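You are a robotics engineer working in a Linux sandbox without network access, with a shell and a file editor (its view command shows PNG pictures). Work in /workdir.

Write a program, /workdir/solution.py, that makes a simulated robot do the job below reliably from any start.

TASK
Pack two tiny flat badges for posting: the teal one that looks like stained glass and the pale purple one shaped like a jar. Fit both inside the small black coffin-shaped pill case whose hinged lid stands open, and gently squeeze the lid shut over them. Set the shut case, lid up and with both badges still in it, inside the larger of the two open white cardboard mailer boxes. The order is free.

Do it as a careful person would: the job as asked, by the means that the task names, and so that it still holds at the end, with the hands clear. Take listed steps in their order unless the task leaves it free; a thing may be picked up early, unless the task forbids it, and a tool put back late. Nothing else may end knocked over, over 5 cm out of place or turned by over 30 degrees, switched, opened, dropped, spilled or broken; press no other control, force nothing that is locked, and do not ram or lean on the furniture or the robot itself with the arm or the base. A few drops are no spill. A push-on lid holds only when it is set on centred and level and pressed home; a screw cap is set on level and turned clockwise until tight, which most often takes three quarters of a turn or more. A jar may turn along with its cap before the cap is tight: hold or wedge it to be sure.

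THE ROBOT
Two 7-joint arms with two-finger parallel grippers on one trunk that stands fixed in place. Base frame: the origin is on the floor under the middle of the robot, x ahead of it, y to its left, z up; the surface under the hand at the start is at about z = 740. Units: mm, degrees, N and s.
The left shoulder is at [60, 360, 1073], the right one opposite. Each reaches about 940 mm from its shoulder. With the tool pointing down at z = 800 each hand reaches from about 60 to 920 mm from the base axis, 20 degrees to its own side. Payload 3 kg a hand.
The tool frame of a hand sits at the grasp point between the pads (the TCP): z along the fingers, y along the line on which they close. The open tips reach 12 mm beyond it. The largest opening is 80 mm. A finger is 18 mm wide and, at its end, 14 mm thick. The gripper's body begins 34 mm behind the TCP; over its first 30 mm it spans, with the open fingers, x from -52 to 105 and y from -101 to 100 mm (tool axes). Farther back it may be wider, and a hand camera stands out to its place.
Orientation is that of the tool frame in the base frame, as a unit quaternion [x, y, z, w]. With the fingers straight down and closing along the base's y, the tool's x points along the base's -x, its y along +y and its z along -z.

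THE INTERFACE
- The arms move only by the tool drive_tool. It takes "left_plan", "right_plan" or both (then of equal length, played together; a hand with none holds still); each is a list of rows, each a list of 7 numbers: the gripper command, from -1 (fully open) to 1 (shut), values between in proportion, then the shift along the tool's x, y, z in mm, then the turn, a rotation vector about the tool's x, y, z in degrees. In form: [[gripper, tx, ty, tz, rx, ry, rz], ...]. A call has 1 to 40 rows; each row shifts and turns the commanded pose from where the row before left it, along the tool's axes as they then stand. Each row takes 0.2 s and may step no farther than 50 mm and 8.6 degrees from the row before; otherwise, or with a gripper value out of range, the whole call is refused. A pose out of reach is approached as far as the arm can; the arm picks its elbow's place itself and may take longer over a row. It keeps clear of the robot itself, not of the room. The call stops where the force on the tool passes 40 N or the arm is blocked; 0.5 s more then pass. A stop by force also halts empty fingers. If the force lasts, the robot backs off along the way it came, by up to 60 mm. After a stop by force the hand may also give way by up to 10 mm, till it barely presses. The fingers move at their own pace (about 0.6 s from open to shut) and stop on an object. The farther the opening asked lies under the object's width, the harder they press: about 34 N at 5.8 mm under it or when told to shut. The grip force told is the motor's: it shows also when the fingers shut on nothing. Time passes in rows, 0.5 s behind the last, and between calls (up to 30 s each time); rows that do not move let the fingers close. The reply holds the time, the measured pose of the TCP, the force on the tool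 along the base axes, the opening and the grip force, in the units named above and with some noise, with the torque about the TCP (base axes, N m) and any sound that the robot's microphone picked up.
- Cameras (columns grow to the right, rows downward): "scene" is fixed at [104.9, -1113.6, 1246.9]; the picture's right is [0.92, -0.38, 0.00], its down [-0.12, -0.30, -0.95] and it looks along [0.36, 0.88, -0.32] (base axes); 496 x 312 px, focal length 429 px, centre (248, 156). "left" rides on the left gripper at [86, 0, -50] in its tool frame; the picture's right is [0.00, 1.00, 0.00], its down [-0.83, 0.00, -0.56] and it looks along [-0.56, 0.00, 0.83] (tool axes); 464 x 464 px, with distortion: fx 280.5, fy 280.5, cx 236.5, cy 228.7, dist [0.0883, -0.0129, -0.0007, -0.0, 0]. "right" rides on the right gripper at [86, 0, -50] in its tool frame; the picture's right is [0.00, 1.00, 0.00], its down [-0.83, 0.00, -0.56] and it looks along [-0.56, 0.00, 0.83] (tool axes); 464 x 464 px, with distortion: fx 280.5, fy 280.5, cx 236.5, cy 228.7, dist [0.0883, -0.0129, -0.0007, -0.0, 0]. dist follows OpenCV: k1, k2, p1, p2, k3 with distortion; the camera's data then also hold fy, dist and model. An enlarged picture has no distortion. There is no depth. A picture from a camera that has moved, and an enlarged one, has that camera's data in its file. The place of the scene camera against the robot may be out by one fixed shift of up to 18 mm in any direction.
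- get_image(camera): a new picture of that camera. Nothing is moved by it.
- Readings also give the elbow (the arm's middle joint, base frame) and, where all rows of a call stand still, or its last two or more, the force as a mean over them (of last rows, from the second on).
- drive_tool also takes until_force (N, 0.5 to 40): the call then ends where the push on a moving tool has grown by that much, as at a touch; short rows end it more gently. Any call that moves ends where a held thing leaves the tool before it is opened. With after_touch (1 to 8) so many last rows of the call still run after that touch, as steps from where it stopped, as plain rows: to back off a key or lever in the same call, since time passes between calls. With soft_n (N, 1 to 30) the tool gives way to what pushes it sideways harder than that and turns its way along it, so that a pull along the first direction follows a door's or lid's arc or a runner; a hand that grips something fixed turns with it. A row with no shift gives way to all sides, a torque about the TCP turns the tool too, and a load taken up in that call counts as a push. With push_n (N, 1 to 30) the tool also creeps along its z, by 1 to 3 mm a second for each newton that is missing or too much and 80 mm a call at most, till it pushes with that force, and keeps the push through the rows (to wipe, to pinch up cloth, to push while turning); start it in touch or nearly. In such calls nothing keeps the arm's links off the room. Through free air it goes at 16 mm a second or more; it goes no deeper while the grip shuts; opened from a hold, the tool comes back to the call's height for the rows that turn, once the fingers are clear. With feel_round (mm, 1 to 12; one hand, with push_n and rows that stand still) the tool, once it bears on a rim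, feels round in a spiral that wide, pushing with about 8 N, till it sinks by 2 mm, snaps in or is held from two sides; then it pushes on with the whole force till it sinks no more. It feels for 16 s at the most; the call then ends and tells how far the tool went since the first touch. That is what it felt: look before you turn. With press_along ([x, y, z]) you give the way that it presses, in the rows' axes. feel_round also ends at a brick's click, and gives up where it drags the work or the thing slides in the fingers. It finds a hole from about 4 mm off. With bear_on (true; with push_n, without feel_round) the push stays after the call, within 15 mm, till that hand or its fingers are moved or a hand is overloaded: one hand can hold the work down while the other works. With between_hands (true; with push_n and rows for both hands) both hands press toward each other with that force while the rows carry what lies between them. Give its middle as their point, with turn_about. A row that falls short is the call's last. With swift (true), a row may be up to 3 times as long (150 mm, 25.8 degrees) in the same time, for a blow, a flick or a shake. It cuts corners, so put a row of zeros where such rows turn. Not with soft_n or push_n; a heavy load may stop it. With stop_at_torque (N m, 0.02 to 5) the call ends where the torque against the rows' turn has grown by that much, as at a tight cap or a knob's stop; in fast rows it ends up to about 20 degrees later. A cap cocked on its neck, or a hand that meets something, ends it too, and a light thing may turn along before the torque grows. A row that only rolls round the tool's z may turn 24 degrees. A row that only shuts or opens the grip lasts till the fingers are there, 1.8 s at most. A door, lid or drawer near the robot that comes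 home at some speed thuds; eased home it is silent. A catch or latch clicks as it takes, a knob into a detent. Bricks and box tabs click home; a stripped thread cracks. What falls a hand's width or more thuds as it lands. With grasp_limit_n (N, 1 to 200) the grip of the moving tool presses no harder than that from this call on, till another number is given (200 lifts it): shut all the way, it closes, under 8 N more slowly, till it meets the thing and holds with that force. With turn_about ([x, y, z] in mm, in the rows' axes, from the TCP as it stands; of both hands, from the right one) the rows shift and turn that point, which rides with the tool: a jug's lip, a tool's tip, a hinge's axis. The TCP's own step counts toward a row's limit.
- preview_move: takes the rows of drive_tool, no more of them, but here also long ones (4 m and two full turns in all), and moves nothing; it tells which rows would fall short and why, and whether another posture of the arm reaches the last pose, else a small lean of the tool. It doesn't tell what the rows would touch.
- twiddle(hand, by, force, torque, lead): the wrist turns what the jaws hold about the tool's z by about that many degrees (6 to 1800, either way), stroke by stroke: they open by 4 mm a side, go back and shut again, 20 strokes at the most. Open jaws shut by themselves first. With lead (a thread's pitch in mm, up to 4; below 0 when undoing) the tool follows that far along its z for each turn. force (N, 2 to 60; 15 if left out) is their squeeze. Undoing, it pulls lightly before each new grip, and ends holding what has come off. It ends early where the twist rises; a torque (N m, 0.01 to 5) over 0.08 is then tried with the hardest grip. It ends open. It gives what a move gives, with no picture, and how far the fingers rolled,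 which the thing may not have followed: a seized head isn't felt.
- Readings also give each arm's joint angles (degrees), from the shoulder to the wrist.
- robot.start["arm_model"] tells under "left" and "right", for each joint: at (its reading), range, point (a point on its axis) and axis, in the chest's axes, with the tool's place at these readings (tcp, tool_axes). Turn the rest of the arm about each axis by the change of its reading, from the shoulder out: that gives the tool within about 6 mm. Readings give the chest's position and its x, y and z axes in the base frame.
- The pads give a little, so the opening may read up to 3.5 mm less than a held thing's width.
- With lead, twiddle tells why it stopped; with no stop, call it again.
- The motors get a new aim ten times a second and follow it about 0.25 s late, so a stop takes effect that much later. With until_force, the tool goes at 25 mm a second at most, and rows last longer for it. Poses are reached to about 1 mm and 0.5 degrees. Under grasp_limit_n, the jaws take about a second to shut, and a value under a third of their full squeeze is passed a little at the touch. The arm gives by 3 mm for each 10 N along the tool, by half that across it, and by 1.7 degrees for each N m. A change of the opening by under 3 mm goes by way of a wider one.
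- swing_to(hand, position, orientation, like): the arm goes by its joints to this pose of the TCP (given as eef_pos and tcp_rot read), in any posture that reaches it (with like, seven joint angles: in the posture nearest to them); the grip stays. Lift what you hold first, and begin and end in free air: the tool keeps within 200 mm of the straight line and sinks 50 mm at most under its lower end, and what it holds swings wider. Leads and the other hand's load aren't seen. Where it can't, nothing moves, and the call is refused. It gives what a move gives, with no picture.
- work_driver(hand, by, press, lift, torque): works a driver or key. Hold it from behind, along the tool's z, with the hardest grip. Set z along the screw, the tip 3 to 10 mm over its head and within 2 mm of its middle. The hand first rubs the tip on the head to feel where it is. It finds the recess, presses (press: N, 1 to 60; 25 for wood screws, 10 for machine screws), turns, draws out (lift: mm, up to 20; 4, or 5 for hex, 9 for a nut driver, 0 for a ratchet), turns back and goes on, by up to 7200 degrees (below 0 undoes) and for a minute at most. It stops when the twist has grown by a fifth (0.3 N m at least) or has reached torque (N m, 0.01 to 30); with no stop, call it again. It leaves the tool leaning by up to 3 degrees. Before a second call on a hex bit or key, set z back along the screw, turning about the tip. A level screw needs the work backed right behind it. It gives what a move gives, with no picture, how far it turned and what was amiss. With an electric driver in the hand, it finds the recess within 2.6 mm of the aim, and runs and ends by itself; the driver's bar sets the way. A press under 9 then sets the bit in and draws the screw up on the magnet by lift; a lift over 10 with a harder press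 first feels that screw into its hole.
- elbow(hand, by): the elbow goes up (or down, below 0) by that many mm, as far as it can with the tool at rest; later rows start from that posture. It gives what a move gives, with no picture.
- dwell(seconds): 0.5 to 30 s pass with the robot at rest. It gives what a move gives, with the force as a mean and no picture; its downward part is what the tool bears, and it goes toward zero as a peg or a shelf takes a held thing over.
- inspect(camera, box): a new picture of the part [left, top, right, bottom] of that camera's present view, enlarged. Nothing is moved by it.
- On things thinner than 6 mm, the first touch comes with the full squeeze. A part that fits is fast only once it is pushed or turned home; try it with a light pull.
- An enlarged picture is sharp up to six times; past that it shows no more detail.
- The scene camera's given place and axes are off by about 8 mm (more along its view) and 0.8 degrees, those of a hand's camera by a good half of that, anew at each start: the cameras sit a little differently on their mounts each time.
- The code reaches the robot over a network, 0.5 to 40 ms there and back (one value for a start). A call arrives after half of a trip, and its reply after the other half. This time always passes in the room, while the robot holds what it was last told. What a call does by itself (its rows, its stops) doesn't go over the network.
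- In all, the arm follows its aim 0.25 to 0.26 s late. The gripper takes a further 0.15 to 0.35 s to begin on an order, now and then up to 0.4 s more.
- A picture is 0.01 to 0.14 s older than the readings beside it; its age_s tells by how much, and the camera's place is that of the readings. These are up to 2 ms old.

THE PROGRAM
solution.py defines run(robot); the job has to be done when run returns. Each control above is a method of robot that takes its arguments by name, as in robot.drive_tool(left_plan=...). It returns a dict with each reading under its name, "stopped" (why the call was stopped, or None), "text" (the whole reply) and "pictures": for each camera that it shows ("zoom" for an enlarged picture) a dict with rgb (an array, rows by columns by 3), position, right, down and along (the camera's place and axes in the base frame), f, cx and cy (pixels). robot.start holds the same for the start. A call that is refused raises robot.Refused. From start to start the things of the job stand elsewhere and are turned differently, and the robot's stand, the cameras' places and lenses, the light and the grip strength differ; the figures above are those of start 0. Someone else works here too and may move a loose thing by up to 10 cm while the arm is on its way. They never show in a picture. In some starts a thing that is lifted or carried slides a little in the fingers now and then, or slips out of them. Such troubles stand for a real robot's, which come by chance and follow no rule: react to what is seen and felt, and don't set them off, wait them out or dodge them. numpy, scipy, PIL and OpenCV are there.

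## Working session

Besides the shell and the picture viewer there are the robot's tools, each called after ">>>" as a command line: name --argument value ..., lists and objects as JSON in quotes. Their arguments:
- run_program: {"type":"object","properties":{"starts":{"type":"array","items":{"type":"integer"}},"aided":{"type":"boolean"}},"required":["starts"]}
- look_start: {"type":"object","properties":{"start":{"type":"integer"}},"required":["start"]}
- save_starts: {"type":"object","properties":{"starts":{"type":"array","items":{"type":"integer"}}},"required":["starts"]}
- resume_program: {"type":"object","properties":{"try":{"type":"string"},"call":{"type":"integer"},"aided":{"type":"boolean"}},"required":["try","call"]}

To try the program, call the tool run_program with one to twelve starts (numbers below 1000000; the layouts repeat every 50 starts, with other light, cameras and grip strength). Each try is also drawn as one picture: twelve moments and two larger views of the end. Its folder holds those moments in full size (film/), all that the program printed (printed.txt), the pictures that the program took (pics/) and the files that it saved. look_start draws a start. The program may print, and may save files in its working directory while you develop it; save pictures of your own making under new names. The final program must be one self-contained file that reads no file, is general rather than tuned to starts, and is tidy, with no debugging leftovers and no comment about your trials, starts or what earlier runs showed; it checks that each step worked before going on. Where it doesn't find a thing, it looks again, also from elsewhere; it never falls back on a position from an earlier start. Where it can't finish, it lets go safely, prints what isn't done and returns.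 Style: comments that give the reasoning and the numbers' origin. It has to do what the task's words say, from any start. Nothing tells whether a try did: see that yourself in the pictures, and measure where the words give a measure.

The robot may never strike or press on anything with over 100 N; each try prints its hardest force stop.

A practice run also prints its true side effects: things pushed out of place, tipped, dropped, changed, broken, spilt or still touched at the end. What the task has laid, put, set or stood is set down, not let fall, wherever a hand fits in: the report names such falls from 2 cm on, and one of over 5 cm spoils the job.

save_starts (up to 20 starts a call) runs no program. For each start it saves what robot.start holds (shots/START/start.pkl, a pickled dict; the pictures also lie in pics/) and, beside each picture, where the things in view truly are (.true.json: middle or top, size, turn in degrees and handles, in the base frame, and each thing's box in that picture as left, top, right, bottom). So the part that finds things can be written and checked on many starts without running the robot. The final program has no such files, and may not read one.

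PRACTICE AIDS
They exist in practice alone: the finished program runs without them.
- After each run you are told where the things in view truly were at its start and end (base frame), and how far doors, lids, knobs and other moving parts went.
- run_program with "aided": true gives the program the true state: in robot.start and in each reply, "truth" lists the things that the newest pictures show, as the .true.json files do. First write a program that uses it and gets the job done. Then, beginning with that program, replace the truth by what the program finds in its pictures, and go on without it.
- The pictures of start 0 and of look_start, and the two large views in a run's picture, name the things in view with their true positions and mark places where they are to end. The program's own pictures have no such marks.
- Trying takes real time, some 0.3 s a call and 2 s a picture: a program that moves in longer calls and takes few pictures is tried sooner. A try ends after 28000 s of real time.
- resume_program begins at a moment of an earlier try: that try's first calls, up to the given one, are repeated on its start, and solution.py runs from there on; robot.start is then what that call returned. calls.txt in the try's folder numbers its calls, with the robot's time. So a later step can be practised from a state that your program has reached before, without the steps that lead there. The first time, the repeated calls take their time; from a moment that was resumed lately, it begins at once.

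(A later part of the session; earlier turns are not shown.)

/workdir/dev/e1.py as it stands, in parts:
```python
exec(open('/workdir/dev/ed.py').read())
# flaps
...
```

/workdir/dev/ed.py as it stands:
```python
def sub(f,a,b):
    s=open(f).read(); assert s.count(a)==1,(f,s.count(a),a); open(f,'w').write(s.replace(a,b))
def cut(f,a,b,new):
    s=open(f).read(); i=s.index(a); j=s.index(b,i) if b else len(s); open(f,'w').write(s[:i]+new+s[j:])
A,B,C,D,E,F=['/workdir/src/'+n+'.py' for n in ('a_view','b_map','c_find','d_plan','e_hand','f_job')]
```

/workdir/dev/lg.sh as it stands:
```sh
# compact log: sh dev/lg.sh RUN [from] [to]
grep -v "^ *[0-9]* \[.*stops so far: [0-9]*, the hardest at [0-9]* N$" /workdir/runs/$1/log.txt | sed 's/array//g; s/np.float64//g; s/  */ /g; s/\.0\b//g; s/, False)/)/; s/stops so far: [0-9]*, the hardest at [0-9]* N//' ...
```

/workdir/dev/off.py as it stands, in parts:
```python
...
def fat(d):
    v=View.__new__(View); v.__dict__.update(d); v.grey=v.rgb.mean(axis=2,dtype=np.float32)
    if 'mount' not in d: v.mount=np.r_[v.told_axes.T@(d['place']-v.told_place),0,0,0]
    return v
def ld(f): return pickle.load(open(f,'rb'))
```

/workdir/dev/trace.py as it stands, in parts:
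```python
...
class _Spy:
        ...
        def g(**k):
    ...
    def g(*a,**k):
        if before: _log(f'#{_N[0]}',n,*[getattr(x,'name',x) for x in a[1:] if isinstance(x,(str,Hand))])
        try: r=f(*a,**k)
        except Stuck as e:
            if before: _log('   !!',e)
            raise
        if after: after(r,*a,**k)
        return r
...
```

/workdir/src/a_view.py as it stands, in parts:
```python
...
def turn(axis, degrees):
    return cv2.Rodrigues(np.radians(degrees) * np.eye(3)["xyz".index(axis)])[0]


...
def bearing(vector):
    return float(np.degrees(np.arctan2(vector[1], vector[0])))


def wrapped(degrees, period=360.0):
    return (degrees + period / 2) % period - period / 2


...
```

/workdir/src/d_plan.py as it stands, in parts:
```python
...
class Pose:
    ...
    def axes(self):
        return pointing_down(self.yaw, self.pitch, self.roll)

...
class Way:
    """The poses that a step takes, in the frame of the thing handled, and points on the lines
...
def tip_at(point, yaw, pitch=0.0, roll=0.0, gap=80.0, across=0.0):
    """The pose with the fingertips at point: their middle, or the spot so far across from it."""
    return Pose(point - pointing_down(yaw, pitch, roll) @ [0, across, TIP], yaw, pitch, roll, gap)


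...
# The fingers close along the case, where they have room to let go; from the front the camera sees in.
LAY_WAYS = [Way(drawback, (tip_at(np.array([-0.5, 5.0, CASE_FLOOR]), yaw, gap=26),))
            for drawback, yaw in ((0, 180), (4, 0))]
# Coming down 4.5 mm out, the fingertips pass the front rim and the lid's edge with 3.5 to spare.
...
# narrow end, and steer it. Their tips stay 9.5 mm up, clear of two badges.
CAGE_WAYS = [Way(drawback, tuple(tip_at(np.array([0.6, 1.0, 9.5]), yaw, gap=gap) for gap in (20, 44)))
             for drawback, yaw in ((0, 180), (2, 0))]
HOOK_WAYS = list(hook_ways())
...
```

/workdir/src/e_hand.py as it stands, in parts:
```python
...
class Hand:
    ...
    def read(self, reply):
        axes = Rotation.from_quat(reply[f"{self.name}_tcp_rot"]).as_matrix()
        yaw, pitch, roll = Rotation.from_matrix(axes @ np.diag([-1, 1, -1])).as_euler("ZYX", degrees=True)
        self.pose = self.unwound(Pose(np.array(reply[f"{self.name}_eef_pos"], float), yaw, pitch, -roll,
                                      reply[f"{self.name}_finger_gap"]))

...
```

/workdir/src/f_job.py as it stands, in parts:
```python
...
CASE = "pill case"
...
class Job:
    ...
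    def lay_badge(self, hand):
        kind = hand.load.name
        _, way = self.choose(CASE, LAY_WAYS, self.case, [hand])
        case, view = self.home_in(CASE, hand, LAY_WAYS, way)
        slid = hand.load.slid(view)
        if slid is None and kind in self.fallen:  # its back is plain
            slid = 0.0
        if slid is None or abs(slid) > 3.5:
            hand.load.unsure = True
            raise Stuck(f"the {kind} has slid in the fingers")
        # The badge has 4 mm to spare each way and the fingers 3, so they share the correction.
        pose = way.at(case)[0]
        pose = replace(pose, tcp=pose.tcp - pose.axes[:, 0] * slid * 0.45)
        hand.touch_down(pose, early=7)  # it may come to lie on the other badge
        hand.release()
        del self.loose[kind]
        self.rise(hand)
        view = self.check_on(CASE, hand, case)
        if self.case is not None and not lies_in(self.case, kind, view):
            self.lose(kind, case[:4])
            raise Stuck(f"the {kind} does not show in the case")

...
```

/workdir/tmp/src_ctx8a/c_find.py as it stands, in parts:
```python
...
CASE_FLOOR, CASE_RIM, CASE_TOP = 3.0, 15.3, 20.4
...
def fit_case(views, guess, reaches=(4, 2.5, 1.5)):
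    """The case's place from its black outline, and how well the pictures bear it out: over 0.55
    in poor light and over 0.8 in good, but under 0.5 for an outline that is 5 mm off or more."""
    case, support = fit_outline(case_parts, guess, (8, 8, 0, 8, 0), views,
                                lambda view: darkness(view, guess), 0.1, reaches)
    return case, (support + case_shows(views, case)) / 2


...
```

>>> run_program --starts '[175,179,211,180,181,182,183,184]' --aided true

```text
start 175: the program ran to its end; ended at 313 s after 190 calls; force stops 0; side effects: none; picture: runs/029_start175/film.png
truly, at the start (base frame, mm): stained glass badge middle [465.0, -393.0, 741.0], turned -132.0 degrees; hinged pill case middle [607.0, 129.0, 748.0], turned 129.0 degrees; skull jar badge middle [350.0, -107.0, 741.0], turned -152.0 degrees; pill case lid middle [627.0, 105.0, 772.0], turned to 115.0 degrees (shut 0.0, open 115.0); large white mailer box top [700.0, -160.0, 762.0], turned -132.0 degrees; right dust flap of the large white mailer box middle [637.0, -227.0, 844.0], turned to 125.0 degrees (shut 0.0, open 200.0); lid of the large white mailer box middle [622.0, -90.0, 817.0], turned to 192.4 degrees (shut 0.0, open 205.0); tuck of the large white mailer box middle [578.0, -49.0, 806.0], turned to 86.0 degrees (shut 0.0, open 90.0); pen button middle [479.0, 247.0, 746.0], slid to -0.0 (shut 0.0, open 5.0); bookmark middle [435.0, 223.0, 745.0], turned -90.0 degrees; heart box lid middle [370.0, 81.0, 786.0], turned -90.0 degrees; spider pen middle [406.0, 252.0, 747.0], turned -95.0 degrees; skull charm middle [471.0, 285.0, 743.0], turned -90.0 degrees; small coffin box lid middle [635.0, -389.0, 772.0], turned -90.0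 degrees; sealed tube of pins middle [585.0, 267.0, 756.0], turned -65.0 degrees; key ring middle [398.0, 190.0, 742.0], turned to -0.1 degrees (shut -80.0, open 80.0)
truly, at the end (base frame, mm): stained glass badge middle [709.0, -154.0, 766.0], turned 142.0 degrees; hinged pill case middle [706.0, -163.0, 770.0], turned -22.0 degrees; pill case lid middle [706.0, -161.0, 781.0], turned to -0.0 degrees (shut 0.0, open 115.0); coffin box lid middle [409.0, 398.0, 782.0], turned -90.0 degrees; printed zip pouch middle [404.0, 556.0, 756.0], its own corners [[348.0, 641.0, 753.0], [320.0, 480.0, 754.0], [498.0, 451.0, 759.0], [507.0, 683.0, 757.0]], 97% lying open; coffin box middle [409.0, 398.0, 759.0], turned -90.0 degrees; key ring middle [455.0, -556.0, 742.0], turned to 0.0 degrees (shut -80.0, open 80.0); cat keychain middle [401.0, -548.0, 742.0], turned -90.0 degrees; potion bottle ornament middle [547.0, 428.0, 748.0], turned -90.0 degrees; oval ghost plaque middle [420.0, -750.0, 742.0], turned -90.0 degrees; rag doll charm middle [492.0, 353.0, 747.0], turned -90.0 degrees; skeleton hand on backing card middle [563.0, 565.0, 743.0], turned -90.0 degrees; postal scale tare button middle [614.0, -605.0, 759.0], slid to -0.0 (shut 0.0, open 2.0); back long flap of the tall grey carton middle [622.0, 786.0, 976.0], turned to 91.0 degrees (shut 0.0, open 200.0); jointed skeleton toy middle [601.0, 375.0, 774.0], turned -90.0 degrees; sticky note pack middle [410.0, 296.0, 744.0], turned -90.0 degrees
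truly, parts that move: pill case lid turns from 0 (shut) to 115 (open) degrees: 115 at the start, 0 to 115 on the way, -0 at the end; right dust flap of the large white mailer box turns from 0 (shut) to 200 (open) degrees: 125 at the start, 125 to 125 on the way, 125 at the end; lid of the large white mailer box turns from 0 (shut) to 205 (open) degrees: 192.4 at the start, 192.4 to 192.5 on the way, 192.5 at the end; tuck of the large white mailer box turns from 0 (shut) to 90 (open) degrees: 86 at the start, 86 to 86 on the way, 86 at the end; pen button slides from 0 (shut) to 5 (open) mm: -0 at the start, -0 to -0 on the way, -0 at the end; key ring turns from -80 (shut) to 80 (open) degrees: -0.1 at the start, -0.1 to 0 on the way, 0 at the end; skeleton leg turns from -45 (shut) to 45 (open) degrees: -15 at the start, -15 to -15 on the way, -15 at the end; skeleton arm turns from -45 (shut) to 45 (open) degrees: 0 at the start, 0 to 0.8 on the way, 0.8 at the end
Setback: the teal badge has slid in the fingers.
Done.

start 179: the program ran to its end; ended at 261 s after 165 calls; force stops 0; side effects: none; picture: runs/029_start179/film.png
truly, at the start (base frame, mm): stained glass badge middle [343.0, -90.0, 741.0], turned -10.0 degrees; hinged pill case middle [612.0, 113.0, 748.0], turned -103.0 degrees; skull jar badge middle [511.0, 99.0, 741.0], turned -120.0 degrees; pill case lid middle [618.0, 144.0, 772.0], turned to 115.0 degrees (shut 0.0, open 115.0); large white mailer box top [700.0, -161.0, 762.0], turned -132.0 degrees; right dust flap of the large white mailer box middle [637.0, -227.0, 844.0], turned to 125.0 degrees (shut 0.0, open 200.0); left dust flap of the large white mailer box middle [754.0, -99.0, 848.0], turned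 to 96.0 degrees (shut 0.0, open 200.0); lid of the large white mailer box middle [622.0, -90.0, 817.0], turned to 192.4 degrees (shut 0.0, open 205.0); large white mailer box middle [700.0, -161.0, 794.0], turned -132.0 degrees; tuck of the brown mailer box middle [795.0, -334.0, 884.0], turned to 78.0 degrees (shut 0.0, open 90.0); tuck of the large white mailer box middle [578.0, -50.0, 806.0], turned to 86.0 degrees (shut 0.0, open 90.0); gridded measuring board middle [664.0, -135.0, 752.0], turned -85.0 degrees; lid of the brown mailer box middle [795.0, -344.0, 834.0], turned to 104.0 degrees (shut 0.0, open 205.0); plush bat middle [677.0, 236.0, 793.0]; right dust flap of the brown mailer box middle [728.0, -396.0, 810.0], turned to 96.0 degrees (shut 0.0, open 200.0); jointed skeleton toy middle [601.0, 375.0, 774.0], turned -90.0 degrees
truly, at the end (base frame, mm): hinged pill case middle [704.0, -151.0, 770.0], turned 155.0 degrees; skull jar badge middle [705.0, -157.0, 769.0], turned 168.0 degrees; pill case lid middle [705.0, -153.0, 781.0], turned to -0.0 degrees (shut 0.0, open 115.0); coffin box lid middle [409.0, 398.0, 782.0], turned -90.0 degrees; key ring middle [454.0, -556.0, 742.0], turned to 0.0 degrees (shut -80.0, open 80.0); cat keychain middle [401.0, -548.0, 742.0], turned -90.0 degrees; potion bottle ornament middle [547.0, 428.0, 748.0], turned -90.0 degrees; oval ghost plaque middle [420.0, -750.0, 742.0], turned -90.0 degrees; ghost earrings on card middle [385.0, 343.0, 747.0], turned -90.0 degrees; potion bottle ornament middle [553.0, 444.0, 744.0], turned -90.0 degrees; rag doll charm middle [492.0, 353.0, 747.0], turned -90.0 degrees; skeleton leg middle [538.0, 361.0, 754.0], turned to -15.0 degrees (shut -45.0, open 45.0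); potion bottle ornament middle [585.0, 432.0, 746.0], turned -90.0 degrees; skeleton hand on backing card middle [563.0, 565.0, 743.0], turned -90.0 degrees; postal scale tare button middle [614.0, -605.0, 759.0], slid to -0.0 (shut 0.0, open 2.0); skeleton arm middle [597.0, 401.0, 756.0], turned to 0.0 degrees (shut -45.0, open 45.0)
truly, parts that move: pill case lid turns from 0 (shut) to 115 (open) degrees: 115 at the start, 0 to 115 on the way, -0 at the end; right dust flap of the large white mailer box turns from 0 (shut) to 200 (open) degrees: 125 at the start, 125 to 125 on the way, 125 at the end; left dust flap of the large white mailer box turns from 0 (shut) to 200 (open) degrees: 96 at the start, 96 to 96 on the way, 96 at the end; lid of the large white mailer box turns from 0 (shut) to 205 (open) degrees: 192.4 at the start, 192.4 to 192.6 on the way, 192.6 at the end; tuck of the brown mailer box turns from 0 (shut) to 90 (open) degrees: 78 at the start, 78 to 78 on the way, 78 at the end; tuck of the large white mailer box turns from 0 (shut) to 90 (open) degrees: 86 at the start, 86 to 86 on the way, 86 at the end; lid of the brown mailer box turns from 0 (shut) to 205 (open) degrees: 104 at the start, 104 to 104 on the way, 104 at the end; right dust flap of the brown mailer box turns from 0 (shut) to 200 (open) degrees: 96 at the start, 96 to 96 on the way, 96 at the end
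Setback: the pill case is no longer under the hand.
Done.

start 211: the program ran to its end; ended at 279 s after 165 calls; force stops 0; side effects: none; picture: runs/029_start211/film.png
truly, at the start (base frame, mm): stained glass badge middle [312.0, -340.0, 741.0], turned -115.0 degrees; hinged pill case middle [610.0, 83.0, 748.0], turned -11.0 degrees; pill case lid middle [579.0, 88.0, 772.0], turned to 115.0 degrees (shut 0.0, open 115.0); large white mailer box top [700.0, -211.0, 762.0], turned -132.0 degrees; right dust flap of the large white mailer box middle [637.0, -277.0, 844.0], turned to 125.0 degrees (shut 0.0, open 200.0); lid of the large white mailer box middle [622.0, -140.0, 817.0], turned to 192.4 degrees (shut 0.0, open 205.0); tuck of the large white mailer box middle [578.0, -100.0, 806.0], turned to 86.0 degrees (shut 0.0, open 90.0); large white mailer box middle [700.0, -211.0, 794.0], turned -132.0 degrees; left dust flap of the large white mailer box middle [754.0, -149.0, 848.0], turned to 96.0 degrees (shut 0.0, open 200.0); plush bat middle [677.0, 186.0, 793.0]; gridded measuring board middle [664.0, -185.0, 752.0], turned -85.0 degrees; tuck of the brown mailer box middle [795.0, -384.0, 884.0], turned to 78.0 degrees (shut 0.0, open 90.0); jointed skeleton toy middle [601.0, 325.0, 774.0], turned -90.0 degrees; sealed tube of pins middle [586.0, 217.0, 756.0], turned -65.0 degrees; small coffin box lid middle [635.0, -439.0, 772.0], turned -90.0 degrees; skeleton arm middle [600.0, 275.0, 753.0], turned to 0.8 degrees (shut -45.0, open 45.0)
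truly, at the end (base frame, mm): hinged pill case middle [703.0, -213.0, 770.0], turned -25.0 degrees; pill case lid middle [702.0, -211.0, 781.0], turned to -0.0 degrees (shut 0.0, open 115.0); coffin box lid middle [409.0, 348.0, 782.0], turned -90.0 degrees; printed zip pouch middle [405.0, 506.0, 756.0], its own corners [[348.0, 591.0, 753.0], [320.0, 430.0, 754.0], [498.0, 401.0, 759.0], [507.0, 633.0, 757.0]], 97% lying open; cat keychain middle [401.0, -598.0, 742.0], turned -90.0 degrees; key ring middle [454.0, -606.0, 742.0], turned to 0.0 degrees (shut -80.0, open 80.0); back long flap of the tall grey carton middle [622.0, 736.0, 976.0], turned to 91.0 degrees (shut 0.0, open 200.0); coffin box middle [409.0, 348.0, 759.0], turned -90.0 degrees; skeleton sock middle [417.0, 619.0, 747.0], its own corners [[349.0, 647.0, 741.0], [294.0, 517.0, 738.0], [579.0, 602.0, 747.0], [591.0, 670.0, 742.0]], 100% lying open; skeleton hand on backing card middle [563.0, 515.0, 743.0], turned -90.0 degrees; postage stamp badge middle [500.0, -500.0, 741.0], turned -90.0 degrees; postal scale tare button middle [614.0, -655.0, 759.0], slid to -0.0 (shut 0.0, open 2.0); power key of the postal scale middle [614.0, -545.0, 759.0], slid to -0.0 (shut 0.0, open 2.0); ghost earrings on card middle [385.0, 293.0, 747.0], turned -90.0 degrees; right end flap of the tall grey carton middle [510.0, 836.0, 971.0], turned to 100.0 degrees (shut 0.0, open 200.0); oval ghost plaque middle [420.0, -800.0, 742.0], turned -90.0 degrees
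truly, parts that move: pill case lid turns from 0 (shut) to 115 (open) degrees: 115 at the start, 0 to 115 on the way, -0 at the end; right dust flap of the large white mailer box turns from 0 (shut) to 200 (open) degrees: 125 at the start, 125 to 125 on the way, 125 at the end; lid of the large white mailer box turns from 0 (shut) to 205 (open) degrees: 192.4 at the start, 192.4 to 192.7 on the way, 192.7 at the end; tuck of the large white mailer box turns from 0 (shut) to 90 (open) degrees: 86 at the start, 86 to 86 on the way, 86 at the end; left dust flap of the large white mailer box turns from 0 (shut) to 200 (open) degrees: 96 at the start, 96 to 96 on the way, 96 at the end; tuck of the brown mailer box turns from 0 (shut) to 90 (open) degrees: 78 at the start, 78 to 78 on the way, 78 at the end; skeleton arm turns from -45 (shut) to 45 (open) degrees: 0.8 at the start, 0.8 to 0.8 on the way, 0.8 at the end; skeleton arm turns from -45 (shut) to 45 (open) degrees: 0.8 at the start, 0.8 to 0.8 on the way, 0.8 at the end
Setback: the teal badge does not show in the case.
Done.

start 180: the program ran to its end; ended at 294 s after 179 calls; force stops 0; side effects: none; picture: runs/029_start180/film.png
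truly, at the start (base frame, mm): stained glass badge middle [362.0, -33.0, 741.0], turned -19.0 degrees; hinged pill case middle [606.0, 107.0, 748.0], turned -125.0 degrees; skull jar badge middle [392.0, -112.0, 741.0], turned -38.0 degrees; pill case lid middle [623.0, 133.0, 772.0], turned to 115.0 degrees (shut 0.0, open 115.0); large white mailer box top [700.0, -161.0, 762.0], turned -132.0 degrees; right dust flap of the large white mailer box middle [637.0, -227.0, 844.0], turned to 125.0 degrees (shut 0.0, open 200.0); plush bat middle [677.0, 236.0, 793.0]; sealed tube of pins middle [586.0, 267.0, 756.0], turned -65.0 degrees; skeleton leg middle [542.0, 336.0, 753.0], turned to 9.3 degrees (shut -45.0, open 45.0); skeleton arm middle [600.0, 325.0, 753.0], turned to 0.8 degrees (shut -45.0, open 45.0); jointed skeleton toy middle [601.0, 375.0, 774.0], turned -90.0 degrees; string doll middle [608.0, 235.0, 752.0], turned -90.0 degrees; skeleton leg middle [538.0, 361.0, 754.0], turned to -15.0 degrees (shut -45.0, open 45.0); pen button middle [479.0, 247.0, 746.0], slid to -0.0 (shut 0.0, open 5.0); skull charm middle [471.0, 285.0, 743.0], turned -90.0 degrees; zombie charm middle [487.0, 314.0, 741.0], turned -90.0 degrees
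truly, at the end (base frame, mm): stained glass badge middle [700.0, -154.0, 768.0], turned -23.0 degrees; hinged pill case middle [702.0, -150.0, 770.0], turned 153.0 degrees; skull jar badge middle [704.0, -155.0, 766.0], turned -13.0 degrees; pill case lid middle [703.0, -152.0, 781.0], turned to -0.0 degrees (shut 0.0, open 115.0); coffin box lid middle [409.0, 398.0, 782.0], turned -90.0 degrees; printed zip pouch middle [405.0, 556.0, 756.0], its own corners [[348.0, 641.0, 753.0], [320.0, 480.0, 754.0], [498.0, 451.0, 759.0], [507.0, 683.0, 757.0]], 97% lying open; coffin box middle [409.0, 398.0, 759.0], turned -90.0 degrees; key ring middle [454.0, -556.0, 742.0], turned to 0.0 degrees (shut -80.0, open 80.0); cat keychain middle [401.0, -548.0, 742.0], turned -90.0 degrees; potion bottle ornament middle [547.0, 428.0, 748.0], turned -90.0 degrees; oval ghost plaque middle [420.0, -750.0, 742.0], turned -90.0 degrees; ghost earrings on card middle [385.0, 343.0, 747.0], turned -90.0 degrees; rag doll charm middle [492.0, 353.0, 747.0], turned -90.0 degrees; skeleton leg middle [538.0, 361.0, 754.0], turned to -15.0 degrees (shut -45.0, open 45.0); skeleton hand on backing card middle [563.0, 565.0, 743.0], turned -90.0 degrees; postal scale tare button middle [614.0, -605.0, 759.0], slid to -0.0 (shut 0.0, open 2.0)
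truly, parts that move: pill case lid turns from 0 (shut) to 115 (open) degrees: 115 at the start, 0 to 115 on the way, -0 at the end; right dust flap of the large white mailer box turns from 0 (shut) to 200 (open) degrees: 125 at the start, 125 to 125 on the way, 125 at the end; skeleton leg turns from -45 (shut) to 45 (open) degrees: 9.3 at the start, 9.3 to 9.3 on the way, 9.3 at the end; skeleton arm turns from -45 (shut) to 45 (open) degrees: 0.8 at the start, 0 to 0.8 on the way, 0.8 at the end; skeleton leg turns from -45 (shut) to 45 (open) degrees: -15 at the start, -15 to -15 on the way, -15 at the end; pen button slides from 0 (shut) to 5 (open) mm: -0 at the start, -0 to -0 on the way, -0 at the end; skeleton leg turns from -45 (shut) to 45 (open) degrees: -15 at the start, -15 to -15 on the way, -15 at the end; key ring turns from -80 (shut) to 80 (open) degrees: -0.1 at the start, -0.1 to 0 on the way, 0 at the end
Setback: the right hand met something at [606. 106. 768.].
Setback: the pill case is not where it was.
Done.

start 181: the program ran to its end; ended at 337 s after 196 calls; force stops 0; side effects: none; picture: runs/029_start181/film.png
truly, at the start (base frame, mm): stained glass badge middle [403.0, -271.0, 741.0], turned -125.0 degrees; hinged pill case middle [691.0, 169.0, 748.0], turned -11.0 degrees; skull jar badge middle [572.0, 133.0, 741.0], turned -122.0 degrees; pill case lid middle [660.0, 174.0, 772.0], turned to 115.0 degrees (shut 0.0, open 115.0); large white mailer box top [750.0, -111.0, 762.0], turned -132.0 degrees; right dust flap of the large white mailer box middle [687.0, -177.0, 844.0], turned to 125.0 degrees (shut 0.0, open 200.0); tuck of the brown mailer box middle [845.0, -284.0, 884.0], turned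 to 78.0 degrees (shut 0.0, open 90.0); right dust flap of the brown mailer box middle [778.0, -346.0, 810.0], turned to 96.0 degrees (shut 0.0, open 200.0); small coffin box lid middle [685.0, -339.0, 772.0], turned -90.0 degrees; lid of the brown mailer box middle [845.0, -294.0, 834.0], turned to 104.0 degrees (shut 0.0, open 205.0); pen button middle [529.0, 297.0, 746.0], slid to -0.0 (shut 0.0, open 5.0); bookmark middle [485.0, 273.0, 745.0], turned -90.0 degrees; lid of the large white mailer box middle [672.0, -40.0, 817.0], turned to 192.4 degrees (shut 0.0, open 205.0); spider pen middle [456.0, 302.0, 747.0], turned -95.0 degrees; heart box lid middle [420.0, 131.0, 786.0], turned -90.0 degrees; skull charm middle [521.0, 334.0, 743.0], turned -90.0 degrees
truly, at the end (base frame, mm): hinged pill case middle [758.0, -111.0, 770.0], turned -26.0 degrees; pill case lid middle [758.0, -109.0, 781.0], turned to -0.0 degrees (shut 0.0, open 115.0); coffin box lid middle [459.0, 448.0, 782.0], turned -90.0 degrees; coffin box middle [459.0, 448.0, 759.0], turned -90.0 degrees; ghost earrings on card middle [435.0, 393.0, 747.0], turned -90.0 degrees; oval ghost plaque middle [470.0, -700.0, 742.0], turned -90.0 degrees; printed zip pouch middle [455.0, 606.0, 756.0], its own corners [[398.0, 691.0, 753.0], [370.0, 530.0, 754.0], [548.0, 501.0, 759.0], [557.0, 733.0, 757.0]], 97% lying open; cat keychain middle [451.0, -498.0, 742.0], turned -90.0 degrees; sticky note pack middle [460.0, 346.0, 744.0], turned -90.0 degrees; rag doll charm middle [542.0, 403.0, 747.0], turned -90.0 degrees; key ring middle [504.0, -506.0, 742.0], turned to 0.0 degrees (shut -80.0, open 80.0); potion bottle ornament middle [597.0, 478.0, 748.0], turned -90.0 degrees; zombie charm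 middle [537.0, 364.0, 741.0], turned -90.0 degrees; feather page marker middle [454.0, 279.0, 741.0], turned -90.0 degrees; jointed skeleton toy middle [651.0, 425.0, 774.0], turned -90.0 degrees; bookmark middle [485.0, 273.0, 745.0], turned -90.0 degrees
truly, parts that move: pill case lid turns from 0 (shut) to 115 (open) degrees: 115 at the start, 0 to 115 on the way, -0 at the end; right dust flap of the large white mailer box turns from 0 (shut) to 200 (open) degrees: 125 at the start, 125 to 125 on the way, 125 at the end; tuck of the brown mailer box turns from 0 (shut) to 90 (open) degrees: 78 at the start, 78 to 78 on the way, 78 at the end; right dust flap of the brown mailer box turns from 0 (shut) to 200 (open) degrees: 96 at the start, 96 to 96 on the way, 96 at the end; lid of the brown mailer box turns from 0 (shut) to 205 (open) degrees: 104 at the start, 104 to 104 on the way, 104 at the end; pen button slides from 0 (shut) to 5 (open) mm: -0 at the start, -0 to -0 on the way, -0 at the end; lid of the large white mailer box turns from 0 (shut) to 205 (open) degrees: 192.4 at the start, 192.4 to 192.5 on the way, 192.5 at the end; key ring turns from -80 (shut) to 80 (open) degrees: -0.1 at the start, -0.1 to 0 on the way, 0 at the end
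Setback: the pill case is no longer under the hand.
Setback: the teal badge does not show in the case.
Done.

start 182: the program ran to its end; ended at 240 s after 149 calls; force stops 0; side effects: none; picture: runs/029_start182/film.png
truly, at the start (base frame, mm): stained glass badge middle [410.0, -121.0, 741.0], turned -30.0 degrees; hinged pill case middle [553.0, 74.0, 748.0], turned 161.0 degrees; skull jar badge middle [407.0, -180.0, 741.0], turned 150.0 degrees; pill case lid middle [583.0, 65.0, 772.0], turned to 115.0 degrees (shut 0.0, open 115.0); large white mailer box top [750.0, -211.0, 762.0], turned -132.0 degrees; right dust flap of the large white mailer box middle [687.0, -277.0, 844.0], turned to 125.0 degrees (shut 0.0, open 200.0); tuck of the large white mailer box middle [628.0, -100.0, 806.0], turned to 86.0 degrees (shut 0.0, open 90.0); lid of the large white mailer box middle [672.0, -140.0, 817.0], turned to 192.4 degrees (shut 0.0, open 205.0); jointed skeleton toy middle [651.0, 325.0, 774.0], turned -90.0 degrees; plush bat middle [727.0, 186.0, 793.0]; skeleton leg middle [592.0, 286.0, 753.0], turned to 9.3 degrees (shut -45.0, open 45.0); skeleton leg middle [588.0, 311.0, 754.0], turned to -15.0 degrees (shut -45.0, open 45.0); skeleton arm middle [650.0, 275.0, 753.0], turned to 0.8 degrees (shut -45.0, open 45.0); sealed tube of pins middle [636.0, 217.0, 756.0], turned -65.0 degrees; skeleton arm middle [647.0, 351.0, 756.0], turned to 0.0 degrees (shut -45.0, open 45.0); wrapped planner middle [667.0, 277.0, 746.0], turned -90.0 degrees
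truly, at the end (base frame, mm): stained glass badge middle [754.0, -211.0, 766.0], turned 157.0 degrees; hinged pill case middle [752.0, -216.0, 770.0], turned -25.0 degrees; pill case lid middle [752.0, -214.0, 781.0], turned to -0.0 degrees (shut 0.0, open 115.0); coffin box lid middle [459.0, 348.0, 782.0], turned -90.0 degrees; printed zip pouch middle [455.0, 506.0, 756.0], its own corners [[398.0, 591.0, 753.0], [370.0, 430.0, 754.0], [548.0, 401.0, 759.0], [557.0, 633.0, 757.0]], 97% lying open; cat keychain middle [451.0, -598.0, 742.0], turned -90.0 degrees; key ring middle [504.0, -606.0, 742.0], turned to 0.0 degrees (shut -80.0, open 80.0); coffin box middle [459.0, 348.0, 759.0], turned -90.0 degrees; skeleton sock middle [467.0, 619.0, 747.0], its own corners [[399.0, 647.0, 741.0], [344.0, 517.0, 738.0], [629.0, 602.0, 747.0], [641.0, 670.0, 742.0]], 100% lying open; ghost earrings on card middle [435.0, 293.0, 747.0], turned -90.0 degrees; postage stamp badge middle [550.0, -500.0, 741.0], turned -90.0 degrees; oval ghost plaque middle [470.0, -800.0, 742.0], turned -90.0 degrees; skeleton hand on backing card middle [613.0, 514.0, 743.0], turned -90.0 degrees; potion bottle ornament middle [597.0, 378.0, 748.0], turned -90.0 degrees; potion bottle ornament middle [603.0, 394.0, 744.0], turned -90.0 degrees; rag doll charm middle [542.0, 303.0, 747.0], turned -90.0 degrees
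truly, parts that move: pill case lid turns from 0 (shut) to 115 (open) degrees: 115 at the start, 0 to 115 on the way, -0 at the end; right dust flap of the large white mailer box turns from 0 (shut) to 200 (open) degrees: 125 at the start, 125 to 125 on the way, 125 at the end; tuck of the large white mailer box turns from 0 (shut) to 90 (open) degrees: 86 at the start, 86 to 86 on the way, 86 at the end; lid of the large white mailer box turns from 0 (shut) to 205 (open) degrees: 192.4 at the start, 192.4 to 192.4 on the way, 192.4 at the end; skeleton leg turns from -45 (shut) to 45 (open) degrees: 9.3 at the start, 9.3 to 9.3 on the way, 9.3 at the end; skeleton leg turns from -45 (shut) to 45 (open) degrees: -15 at the start, -15 to -15 on the way, -15 at the end; skeleton arm turns from -45 (shut) to 45 (open) degrees: 0.8 at the start, 0.8 to 0.8 on the way, 0.8 at the end; skeleton arm turns from -45 (shut) to 45 (open) degrees: 0 at the start, 0 to 0 on the way, 0 at the end
Done.

start 183: the program ran to its end; ended at 322 s after 187 calls; force stops 0; side effects: none; picture: runs/029_start183/film.png
truly, at the start (base frame, mm): stained glass badge middle [536.0, -321.0, 741.0], turned 19.0 degrees; hinged pill case middle [656.0, 173.0, 748.0], turned -40.0 degrees; pill case lid middle [631.0, 192.0, 772.0], turned to 115.0 degrees (shut 0.0, open 115.0); large white mailer box top [800.0, -111.0, 762.0], turned -132.0 degrees; right dust flap of the large white mailer box middle [737.0, -177.0, 844.0], turned to 125.0 degrees (shut 0.0, open 200.0); lid of the large white mailer box middle [722.0, -40.0, 817.0], turned to 192.4 degrees (shut 0.0, open 205.0); heart box lid middle [470.0, 131.0, 786.0], turned -90.0 degrees; feather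 page marker middle [501.0, 287.0, 743.0], turned -90.0 degrees; spider pen middle [506.0, 302.0, 747.0], turned -95.0 degrees; feather page marker middle [502.0, 284.0, 742.0], turned -90.0 degrees; feather page marker middle [504.0, 279.0, 741.0], turned -90.0 degrees; key ring middle [498.0, 240.0, 742.0], turned to -0.1 degrees (shut -80.0, open 80.0); web heart keychain middle [442.0, 227.0, 742.0], turned -90.0 degrees; bookmark middle [535.0, 273.0, 745.0], turned -90.0 degrees; sticky note pack middle [510.0, 346.0, 744.0], turned -90.0 degrees; tuck of the large white mailer box middle [678.0, 0.0, 806.0], turned to 86.0 degrees (shut 0.0, open 90.0)
truly, at the end (base frame, mm): hinged pill case middle [809.0, -108.0, 770.0], turned -26.0 degrees; pill case lid middle [808.0, -106.0, 781.0], turned to -0.0 degrees (shut 0.0, open 115.0); coffin box lid middle [509.0, 448.0, 782.0], turned -90.0 degrees; coffin box middle [509.0, 448.0, 759.0], turned -90.0 degrees; ghost earrings on card middle [485.0, 393.0, 747.0], turned -90.0 degrees; oval ghost plaque middle [520.0, -700.0, 742.0], turned -90.0 degrees; cat keychain middle [501.0, -498.0, 742.0], turned -90.0 degrees; sticky note pack middle [510.0, 346.0, 744.0], turned -90.0 degrees; key ring middle [554.0, -506.0, 742.0], turned to 0.0 degrees (shut -80.0, open 80.0); spider pen middle [506.0, 302.0, 747.0], turned -95.0 degrees; feather page marker middle [501.0, 287.0, 743.0], turned -90.0 degrees; zombie charm middle [587.0, 364.0, 741.0], turned -90.0 degrees; feather page marker middle [502.0, 284.0, 742.0], turned -90.0 degrees; skull charm middle [571.0, 334.0, 743.0], turned -90.0 degrees; feather page marker middle [504.0, 279.0, 741.0], turned -90.0 degrees; pen button middle [579.0, 297.0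, 746.0], slid to -0.0 (shut 0.0, open 5.0)
truly, parts that move: pill case lid turns from 0 (shut) to 115 (open) degrees: 115 at the start, 0 to 115 on the way, -0 at the end; right dust flap of the large white mailer box turns from 0 (shut) to 200 (open) degrees: 125 at the start, 125 to 125 on the way, 125 at the end; lid of the large white mailer box turns from 0 (shut) to 205 (open) degrees: 192.4 at the start, 192.4 to 192.5 on the way, 192.5 at the end; key ring turns from -80 (shut) to 80 (open) degrees: -0.1 at the start, -0.1 to 0 on the way, 0 at the end; tuck of the large white mailer box turns from 0 (shut) to 90 (open) degrees: 86 at the start, 86 to 86 on the way, 86 at the end; key ring turns from -80 (shut) to 80 (open) degrees: 0 at the start, 0 to 0 on the way, 0 at the end; key ring turns from -80 (shut) to 80 (open) degrees: -0.1 at the start, -0.1 to -0.1 on the way, -0.1 at the end; left dust flap of the large white mailer box turns from 0 (shut) to 200 (open) degrees: 96 at the start, 96 to 96 on the way, 96 at the end
Setback: the pill case is no longer under the hand.
Done.

start 184: the program ran to its end; ended at 429 s after 244 calls; force stops 0; side effects: none; picture: runs/029_start184/film.png
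truly, at the start (base frame, mm): stained glass badge middle [516.0, -400.0, 741.0], turned -59.0 degrees; hinged pill case middle [655.0, 47.0, 748.0], turned -6.0 degrees; skull jar badge middle [448.0, -141.0, 741.0], turned -106.0 degrees; pill case lid middle [624.0, 50.0, 772.0], turned to 115.0 degrees (shut 0.0, open 115.0); large white mailer box top [750.0, -211.0, 762.0], turned -132.0 degrees; right dust flap of the large white mailer box middle [687.0, -277.0, 844.0], turned to 125.0 degrees (shut 0.0, open 200.0); heart box lid middle [420.0, 31.0, 786.0], turned -90.0 degrees; lid of the large white mailer box middle [672.0, -140.0, 817.0], turned to 192.4 degrees (shut 0.0, open 205.0); small coffin box lid middle [685.0, -439.0, 772.0], turned -90.0 degrees; tuck of the brown mailer box middle [845.0, -384.0, 884.0], turned to 78.0 degrees (shut 0.0, open 90.0); plush bat middle [727.0, 186.0, 793.0]; pen button middle [529.0, 197.0, 746.0], slid to -0.0 (shut 0.0, open 5.0); bookmark middle [485.0, 173.0, 745.0], turned -90.0 degrees; sealed tube of pins middle [636.0, 217.0, 756.0], turned -65.0 degrees; right dust flap of the brown mailer box middle [778.0, -446.0, 810.0], turned to 96.0 degrees (shut 0.0, open 200.0); small coffin box middle [685.0, -439.0, 755.0], turned -90.0 degrees
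truly, at the end (base frame, mm): hinged pill case middle [753.0, -215.0, 770.0], turned -25.0 degrees; pill case lid middle [753.0, -213.0, 781.0], turned to -0.0 degrees (shut 0.0, open 115.0); coffin box lid middle [459.0, 348.0, 782.0], turned -90.0 degrees; printed zip pouch middle [455.0, 506.0, 756.0], its own corners [[398.0, 591.0, 753.0], [370.0, 430.0, 754.0], [548.0, 401.0, 759.0], [557.0, 633.0, 757.0]], 97% lying open; cat keychain middle [451.0, -598.0, 742.0], turned -90.0 degrees; key ring middle [504.0, -606.0, 742.0], turned to 0.0 degrees (shut -80.0, open 80.0); coffin box middle [459.0, 348.0, 759.0], turned -90.0 degrees; skeleton sock middle [467.0, 619.0, 747.0], its own corners [[399.0, 647.0, 741.0], [344.0, 517.0, 738.0], [629.0, 602.0, 747.0], [641.0, 670.0, 742.0]], 100% lying open; back long flap of the tall grey carton middle [672.0, 736.0, 976.0], turned to 91.0 degrees (shut 0.0, open 200.0); ghost earrings on card middle [435.0, 293.0, 747.0], turned -90.0 degrees; postage stamp badge middle [550.0, -500.0, 741.0], turned -90.0 degrees; oval ghost plaque middle [470.0, -800.0, 742.0], turned -90.0 degrees; skeleton hand on backing card middle [613.0, 514.0, 743.0], turned -90.0 degrees; potion bottle ornament middle [597.0, 378.0, 748.0], turned -90.0 degrees; rag doll charm middle [542.0, 303.0, 747.0], turned -90.0 degrees; right end flap of the tall grey carton middle [560.0, 836.0, 971.0], turned to 100.0 degrees (shut 0.0, open 200.0)
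truly, parts that move: pill case lid turns from 0 (shut) to 115 (open) degrees: 115 at the start, 0 to 115 on the way, -0 at the end; right dust flap of the large white mailer box turns from 0 (shut) to 200 (open) degrees: 125 at the start, 125 to 125 on the way, 125 at the end; lid of the large white mailer box turns from 0 (shut) to 205 (open) degrees: 192.4 at the start, 192.4 to 192.5 on the way, 192.5 at the end; tuck of the brown mailer box turns from 0 (shut) to 90 (open) degrees: 78 at the start, 78 to 78 on the way, 78 at the end; pen button slides from 0 (shut) to 5 (open) mm: -0 at the start, -0 to -0 on the way, -0 at the end; right dust flap of the brown mailer box turns from 0 (shut) to 200 (open) degrees: 96 at the start, 96 to 96 on the way, 96 at the end; key ring turns from -80 (shut) to 80 (open) degrees: 0 at the start, 0 to 0 on the way, 0 at the end; key ring turns from -80 (shut) to 80 (open) degrees: -0.1 at the start, -0.1 to -0.1 on the way, -0.1 at the end
Setback: the pill case is no longer under the hand.
Setback: the teal badge does not show in the case.
Setback: the right hand met something at [603. 103. 768.].
Done.
```

```bash
cd /workdir; sh dev/lg.sh 029_start180 1 40 | grep -B12 -A8 "met something"; echo =====; sh dev/lg.sh 029_start184 | grep -B14 -A6 "met something"; echo ====; for s in 179 181 183 184; do sh dev/lg.sh 029_start$s | grep -v level | grep -B3 -A3 "no longer"; echo; done
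```

```text
#0 survey
 level left 1 [-2.4 -2.4 1.6]
 level right 1 [ 3.8 -0.6 -1.9]
 [607.6 108. 740. 228.3 115. ] {'teal badge': ([362.5, -33.1, 740. , -20.5]), 'jar badge': ([ 392.3, -112.2, 740. , -50.6])} [ 700.6 -160.9 761.7 47.7]
 drag ('right', 180, 0, 0, 20, ([607.6, 124. , 740. , 216.3, 115. ]), ([0. , 1.7]))
#48 slide_case right
 level right 2 [ 3.8 -0.8 -1.2]
 51 sight pill case [606.3 107.1 740. 228.6 115. ] 0.99 ([606, 107, 748], -125, 0, 115)
 54 [605.5, 106, 768.1] 19.4 stopped in row 7 (righ..touch
 !! the right hand met something at [606. 106. 768.]
 drag ('right', 180, 0, 0, 20, ([606.3, 123.1, 740. , 216.6, 115. ]), ([0. , 1.7]))
#54 slide_case right
 level right 3 [ 3.8 -0.9 -0.9]
 57 sight pill case [606.1 107. 740. 229.3 115. ] 0.99 ([606, 106, 748], -124, 0, 115)
 level right 4 [ 3.8 -0.9 -0.8]
 67 sight pill case [613.6 112.4 740. 216.3 115. ] 0.91 ([613, 112, 748], -137, 0, 115)
#67 pick_badge jar badge right
 70 sight jar badge [ 390.7 -111. 740. -50.6] ([392, -112, 741], -38, 0)
=====
 !! the teal badge does not show in the case
#114 look_round teal badge
 lies_in True ([604, 102, 744], 164, 0)
#125 pick_badge jar badge right
 130 sight jar badge [ 446.9 -141. 740. 51.8] ([448, -141, 741], -106, 0)
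 way -15 0 38
 134 [446.1, -141, 752.4] 38.5 stopped in row 12 (rig..touch
 grip [ 446.2 -141. 752.4] 16
#138 lay_badge right
 way right 180 0 0 26 40
 level right 9 [-3.3 -2.4 0.1]
 141 sight pill case [604.8 95.5 740. 0.2 115. ] 0.78 ([607, 95, 748], 7, 0, 115)
 slid 2
 144 [603.3, 103.1, 768] 16 stopped in row 6 (righ..touch
 !! the right hand met something at [603. 103. 768.]
#144 put_down right
 149 [431.7, -140.8, 752.2] 16 stopped in row 11 (rig..touch
 153 sight jar badge [ 429.6 -141.6 740. 51.8] ([430, -142, 741], -125, 0)
#153 pick_badge jar badge right
 156 sight jar badge [ 429.5 -141.9 740. 51.8] ([430, -142, 741], -125, 0)
 way 0 0 38
====
 drag ('left', 0, 0, 0, 80, ([580.4, 114.3, 740. , 249.9, 115. ]), ([-15.5, 0. ]))
#48 slide_case left
 51 sight pill case [612.6 114.3 740. 250.1 115. ] 0.9 ([612, 113, 748], -103, 0, 115)
 !! the pill case is no longer under the hand
#53 look_round pill case
 62 sight pill case [585. 147.3 740. 233.2 115. ] 0.9 ([584, 146, 748], -120, 0, 115)
 drag ('right', 180, 0, 0, 20, ([585. , 147.3, 740. , 197.2, 115. ]), ([0.8, 0. ]))

 drag ('right', 150, 0, 0, 80, ([626.5, 176.5, 740. , 342.9, 115. ]), ([-7.1, 0.9]))
#48 slide_case right
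 51 sight pill case [689.7 169.6 740. 343. 115. ] 0.93 ([691, 169, 748], -11, 0, 115)
 !! the pill case is no longer under the hand
#53 look_round pill case
 64 sight pill case [636.1 110.1 740. 307.4 115. ] 0.98 ([637, 109, 748], -46, 0, 115)
 drag None

 drag ('left', 0, 0, 0, 20, ([638.7, 150.2, 740. , 324.9, 115. ]), ([-3.6, -5.4]))
#48 slide_case left
 51 sight pill case [654.1 174.4 740. 312.9 115. ] 0.98 ([656, 173, 748], -40, 0, 115)
 !! the pill case is no longer under the hand
#53 look_round pill case
 62 sight pill case [607.7 194.8 740. 305.8 115. ] 0.96 ([609, 193, 748], -47, 0, 115)
 drag None

 drag ('right', 30, 0, 0, 80, ([621.6, 70.6, 740. , 347.4, 115. ]), ([-4.5, 3.4]))
#48 slide_case right
 51 sight pill case [653.3 48. 740. 347.2 115. ] 0.88 ([655, 47, 748], -6, 0, 115)
 !! the pill case is no longer under the hand
#53 look_round pill case
 64 sight pill case [632.2 98. 740. 11.3 115. ] 0.82 ([633, 99, 748], 18, 0, 115)
 drag ('right', 180, 0, 0, 20, ([624.2, 82. , 740. , -0.7, 115. ]), ([-0.9, -1.8]))
```

```bash
cd /workdir; cat > dev/c7.py <<'E'
exec(open('/workdir/dev/off.py').read())
R=[]
for run in sorted(sum([glob.glob(f'runs/{p}*') for p in sys.argv[1:]],[])):
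    for f in sorted(glob.glob(run+'/*_slid.pkl')):
        n=int(os.path.basename(f)[:3]); g=f'{run}/{n-2:03d}_sight.pkl'
        if not os.path.exists(g): continue
        name,vs,near,r,t=ld(g)
        if name!=CASE or not t: continue
        v=fat(vs[0]); w=fat(ld(f)[1])
        a=fit_case([v,w],r,(2.5,1.5)); b=fit_case([w],r,(2.5,1.5))
        rot=turn('z',r[3])[:2,:2]
        e=[(x[:2]-t[0][:2])@rot for x in (r,a[0],b[0])]
        yaw=wrapped(bearing(v.axes[:,0]*-1)-r[3])
        R.append(np.r_[np.concatenate(e),abs(yaw)>90])
        if abs(e[0][0])>1.4 or abs(e[1][0])>1.4: print(g[5:21],round(r[3]%360),round(yaw),*[x.round(1) for x in e],round(a[1],2),round(b[1],2))
R=np.array(R)
for k in (0,1): a=R[R[:,-1]==k]; print(k,len(a),a.mean(0),a.std(0))
E
python dev/c7.py 028 029
```

```text
028_start171/075 336 -180 [-2.1 -1. ] [-1.9 -1. ] [-1.5 -1. ] 0.79 0.82
028_start171/097 335 -179 [-2.2 -1. ] [-2.  -0.8] [-1.8 -0.7] 0.78 0.82
028_start173/062 73 0 [-1.4 -1.3] [-1.5 -1.2] [-1.6 -0.8] 0.95 0.98
028_start173/102 73 0 [-1.4 -1. ] [-1.5 -1. ] [-1.7 -1.1] 0.94 0.96
028_start174/077 105 0 [-1.6 -0.1] [-1.6 -0. ] [-1.6  0.1] 0.95 0.99
028_start174/119 105 0 [-1.4 -0.1] [-1.4 -0.2] [-1.7 -0.2] 0.95 0.98
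028_start176/075 180 -180 [-2. -0.] [-2.  -0.1] [-2.1 -0.1] 0.98 0.95
028_start176/097 180 180 [-2.3  0.8] [-2.2  0.7] [-1.8  0.7] 0.98 0.96
028_start178/075 236 180 [-2.1  0.2] [-2.   0.1] [-1.8  0.1] 0.98 0.99
028_start178/111 237 -180 [-2.   0.3] [-1.8  0.3] [-1.4  0.2] 0.97 1.0
028_start211/212 358 -180 [-1.5 -2. ] [-1.5 -2. ] [-1.5 -2. ] 0.7 0.63
029_start180/121 217 -180 [-2.  -0.3] [-1.8 -0.1] [-1.5  0.1] 0.98 0.95
029_start183/108 332 180 [-1.5 -0.2] [-1.3 -0.1] [-0.9 -0. ] 0.84 0.89
029_start183/130 332 180 [-1.5 -0.7] [-1.3 -0.5] [-1.  -0.5] 0.86 0.88
029_start184/106 0 180 [-2.   0.1] [-2.   0.2] [-1.9  0.3] 0.72 0.69
029_start184/141 0 -180 [-2.2  0.5] [-2.1  0.5] [-1.8  0.5] 0.75 0.78
029_start184/187 360 1 [-1.4 -0.1] [-1.4 -0.1] [-1.6  0. ] 0.94 0.97
0 10 [-1.13 -0.19 -1.16 -0.14 -1.28 -0.02  0.  ] [0.43 0.51 0.43 0.52 0.43 0.57 0.  ]
1 27 [-1.29 -0.22 -1.24 -0.17 -1.12 -0.09  1.  ] [0.66 0.89 0.61 0.86 0.53 0.79 0.  ]
```

```bash
cd /workdir; awk '$1>=138 && $1<=145' runs/029_start184/moves.txt | cut -c1-150; echo; awk '$1>=103 && $1<=111' runs/029_start184/moves.txt | cut -c1-150; echo; awk '$1>=184 && $1<=192' runs/029_start184/moves.txt | cut -c1-150; sh dev/lg.sh 029_start184 | grep -E "^ (106|141|187) sight"; echo; awk '$1>=49 && $1<=63' runs/029_start180/moves.txt | cut -c1-150
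```

```text
138 233.9 r 2 [447.6, -139.5, 792.9] 16.0 5.8 [0.5, 0.1, -0.1]
139 239.1 r 23 [605.2, 98.8, 837.1] 16.0 5.8 [-0.2, 0.3, -0.2]
140 240.0 r 2 [604.8, 99.3, 832.1] 16.0 5.9 [-0.1, -0.5, -0.5]
142 243.0 r 11 [604.6, 101.0, 785.0] 16.0 6.4 [-0.9, 0.5, -0.3]
144 245.0 r 6 [603.3, 103.1, 768.0] 16.0 5.9 [0.3, -0.8, 1.0] stopped in row 6 (righ..touch
145 250.3 r 24 [432.1, -141.7, 843.2] 16.0 6.2 [0.7, -0.6, -0.2]

103 168.5 r 2 [514.3, -397.6, 792.3] 19.5 6.6 [-0.5, -0.1, -0.4]
104 175.8 r 33 [603.5, 97.9, 851.5] 18.5 9.5 [-0.4, -0.8, 0.3]
105 176.7 r 2 [605.6, 99.4, 830.9] 18.5 10.1 [-0.2, -0.3, -0.5]
107 179.7 r 11 [604.2, 99.3, 784.9] 18.5 10.1 [-0.1, -0.3, -0.6]
109 181.6 r 6 [605.7, 100.2, 763.9] 18.5 9.7 [-0.1, -0.1, 0.1]
110 187.1 r 39 [606.8, 101.8, 755.6] 18.5 10.0 [0.0, -0.6, 0.3] stopped in row 24 (rig..touch
111 188.6 r 4 [606.8, 101.8, 755.6] 23.5 0.1 [-0.1, 0.3, 0.2]

184 322.3 r 2 [425.5, -142.7, 792.1] 15.9 7.6 [0.6, 0.2, -1.0]
185 326.3 r 17 [603.2, 100.6, 838.2] 15.9 7.4 [0.1, 0.3, 0.5]
186 327.3 r 2 [604.6, 100.1, 831.4] 15.9 7.8 [-0.4, -1.0, -1.0]
188 330.1 r 11 [607.9, 101.5, 784.2] 15.9 7.1 [-0.2, -0.2, -0.4]
190 332.1 r 6 [606.5, 101.8, 764.3] 15.9 7.4 [0.2, 0.2, -0.7]
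191 336.3 r 39 [606.5, 101.5, 758.2] 15.9 7.4 [-0.2, 0.2, 0.1] stopped in row 18 (rig..touch
192 337.9 r 4 [606.5, 101.5, 758.3] 20.7 0.1 [0.4, -0.3, -0.5]
 106 sight pill case [605. 95.1 740. 0.2 115. ] 0.74 ([607, 95, 748], 7, 0, 115)
 141 sight pill case [604.8 95.5 740. 0.2 115. ] 0.78 ([607, 95, 748], 7, 0, 115)
 187 sight pill case [606.6 95.9 740. -0.1 115. ] 0.92 ([608, 96, 748], 7, 0, 115)

49 79.2 r 21 [609.8, 102.1, 842.3] 19.4 0.0 [0.9, -0.5, -0.3]
50 80.2 r 2 [607.4, 107.6, 839.4] 19.4 0.0 [0.3, -0.8, -0.2]
52 83.0 r 11 [605.6, 108.4, 789.3] 19.4 0.0 [1.1, 0.3, 0.0]
54 84.8 r 7 [605.5, 106.0, 768.1] 19.4 0.1 [-0.3, 0.3, -0.5] stopped in row 7 (righ..touch
55 87.0 r 4 [605.3, 106.3, 838.0] 19.4 0.0 [-0.2, -0.1, 0.1]
56 87.9 r 2 [606.3, 105.8, 838.1] 19.4 0.1 [-0.3, -0.4, 0.5]
58 90.7 r 11 [606.3, 106.6, 791.5] 19.4 0.1 [0.8, 0.5, -0.1]
60 92.6 r 7 [607.2, 106.8, 761.4] 19.4 0.1 [-0.1, -0.4, -0.1]
61 94.3 r 4 [607.2, 106.8, 761.5] 43.4 0.1 [0.5, 0.1, 0.1]
62 95.4 r 3 [605.9, 116.2, 762.0] 43.4 0.2 [-0.5, 0.4, 0.4]
63 96.5 r 3 [606.6, 123.0, 760.9] 43.4 0.0 [-0.3, -0.4, -0.3]
```

```bash
cd /workdir; cat > tmp/e.py <<'E'
exec(open('/workdir/dev/ed.py').read())
sub(D,'''LAY_WAYS = [Way(drawback, (tip_at(np.array([-0.5, 5.0, CASE_FLOOR]), yaw, gap=26),))
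            for drawback, yaw in ((0, 180), (4, 0))]''','''LAY_WAYS = [Way(drawback, (tip_at(np.array([-0.2, 6.0, CASE_FLOOR]), yaw, gap=26),))
            for drawback, yaw in ((0, 178), (4, -2))]''')
sub(D,'''CAGE_WAYS = [Way(drawback, tuple(tip_at(np.array([0.6, 1.0, 9.5]), yaw, gap=gap) for gap in (20, 44)))
             for drawback, yaw in ((0, 180), (2, 0))]''','''CAGE_WAYS = [Way(drawback, (tip_at(np.array([-0.7, 3.0, 9.5]), yaw, gap=6),
                            tip_at(np.array([0.6, 1.0, 9.5]), yaw, gap=44)))
             for drawback, yaw in ((0, 180), (2, 0))]''')
sub(F,'''        # The badge has 4 mm to spare each way and the fingers 3, so they share the correction.''','''        # The badge and the fingers have 3.5 mm to spare each way, so they share the correction.''')
sub(F,'slid * 0.45','slid / 2')
E
python tmp/e.py; cat mks.sh; cat dev/sab.py
```

```text
cd /workdir; cat src/*.py dev/trace.py dev/sab.py > solution.py; echo "SAB=$1" >> solution.py; python -c "import solution"


# ======== development: drop things on purpose to test the recovery (not part of the program)
def _sab(n):
    f=getattr(Job,n)
    def g(j,hand):
        for s in SAB:
            if s[0]==hand.load.name:
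                SAB.remove(s); _log('#### drop',s)
                p=Pose(np.array([j.box[0]+s[1],j.box[1]+s[2],s[3]]),hand.easy_yaw(j.box[:3])+s[4])
                j.go(hand,p)
                if s[5]: hand.drive(replace(p,pitch=s[5]))
                load,hand.load=hand.load,None; w=hand.pose.tcp
                hand.set_gap(70); hand.drive(hand.aim.raised(40)); hand.drive(p.raised(40))
                raise Dropped(load,w)
        return f(j,hand)
    setattr(Job,n,g)
_sab('lay_badge'); _sab('stow_case')
```

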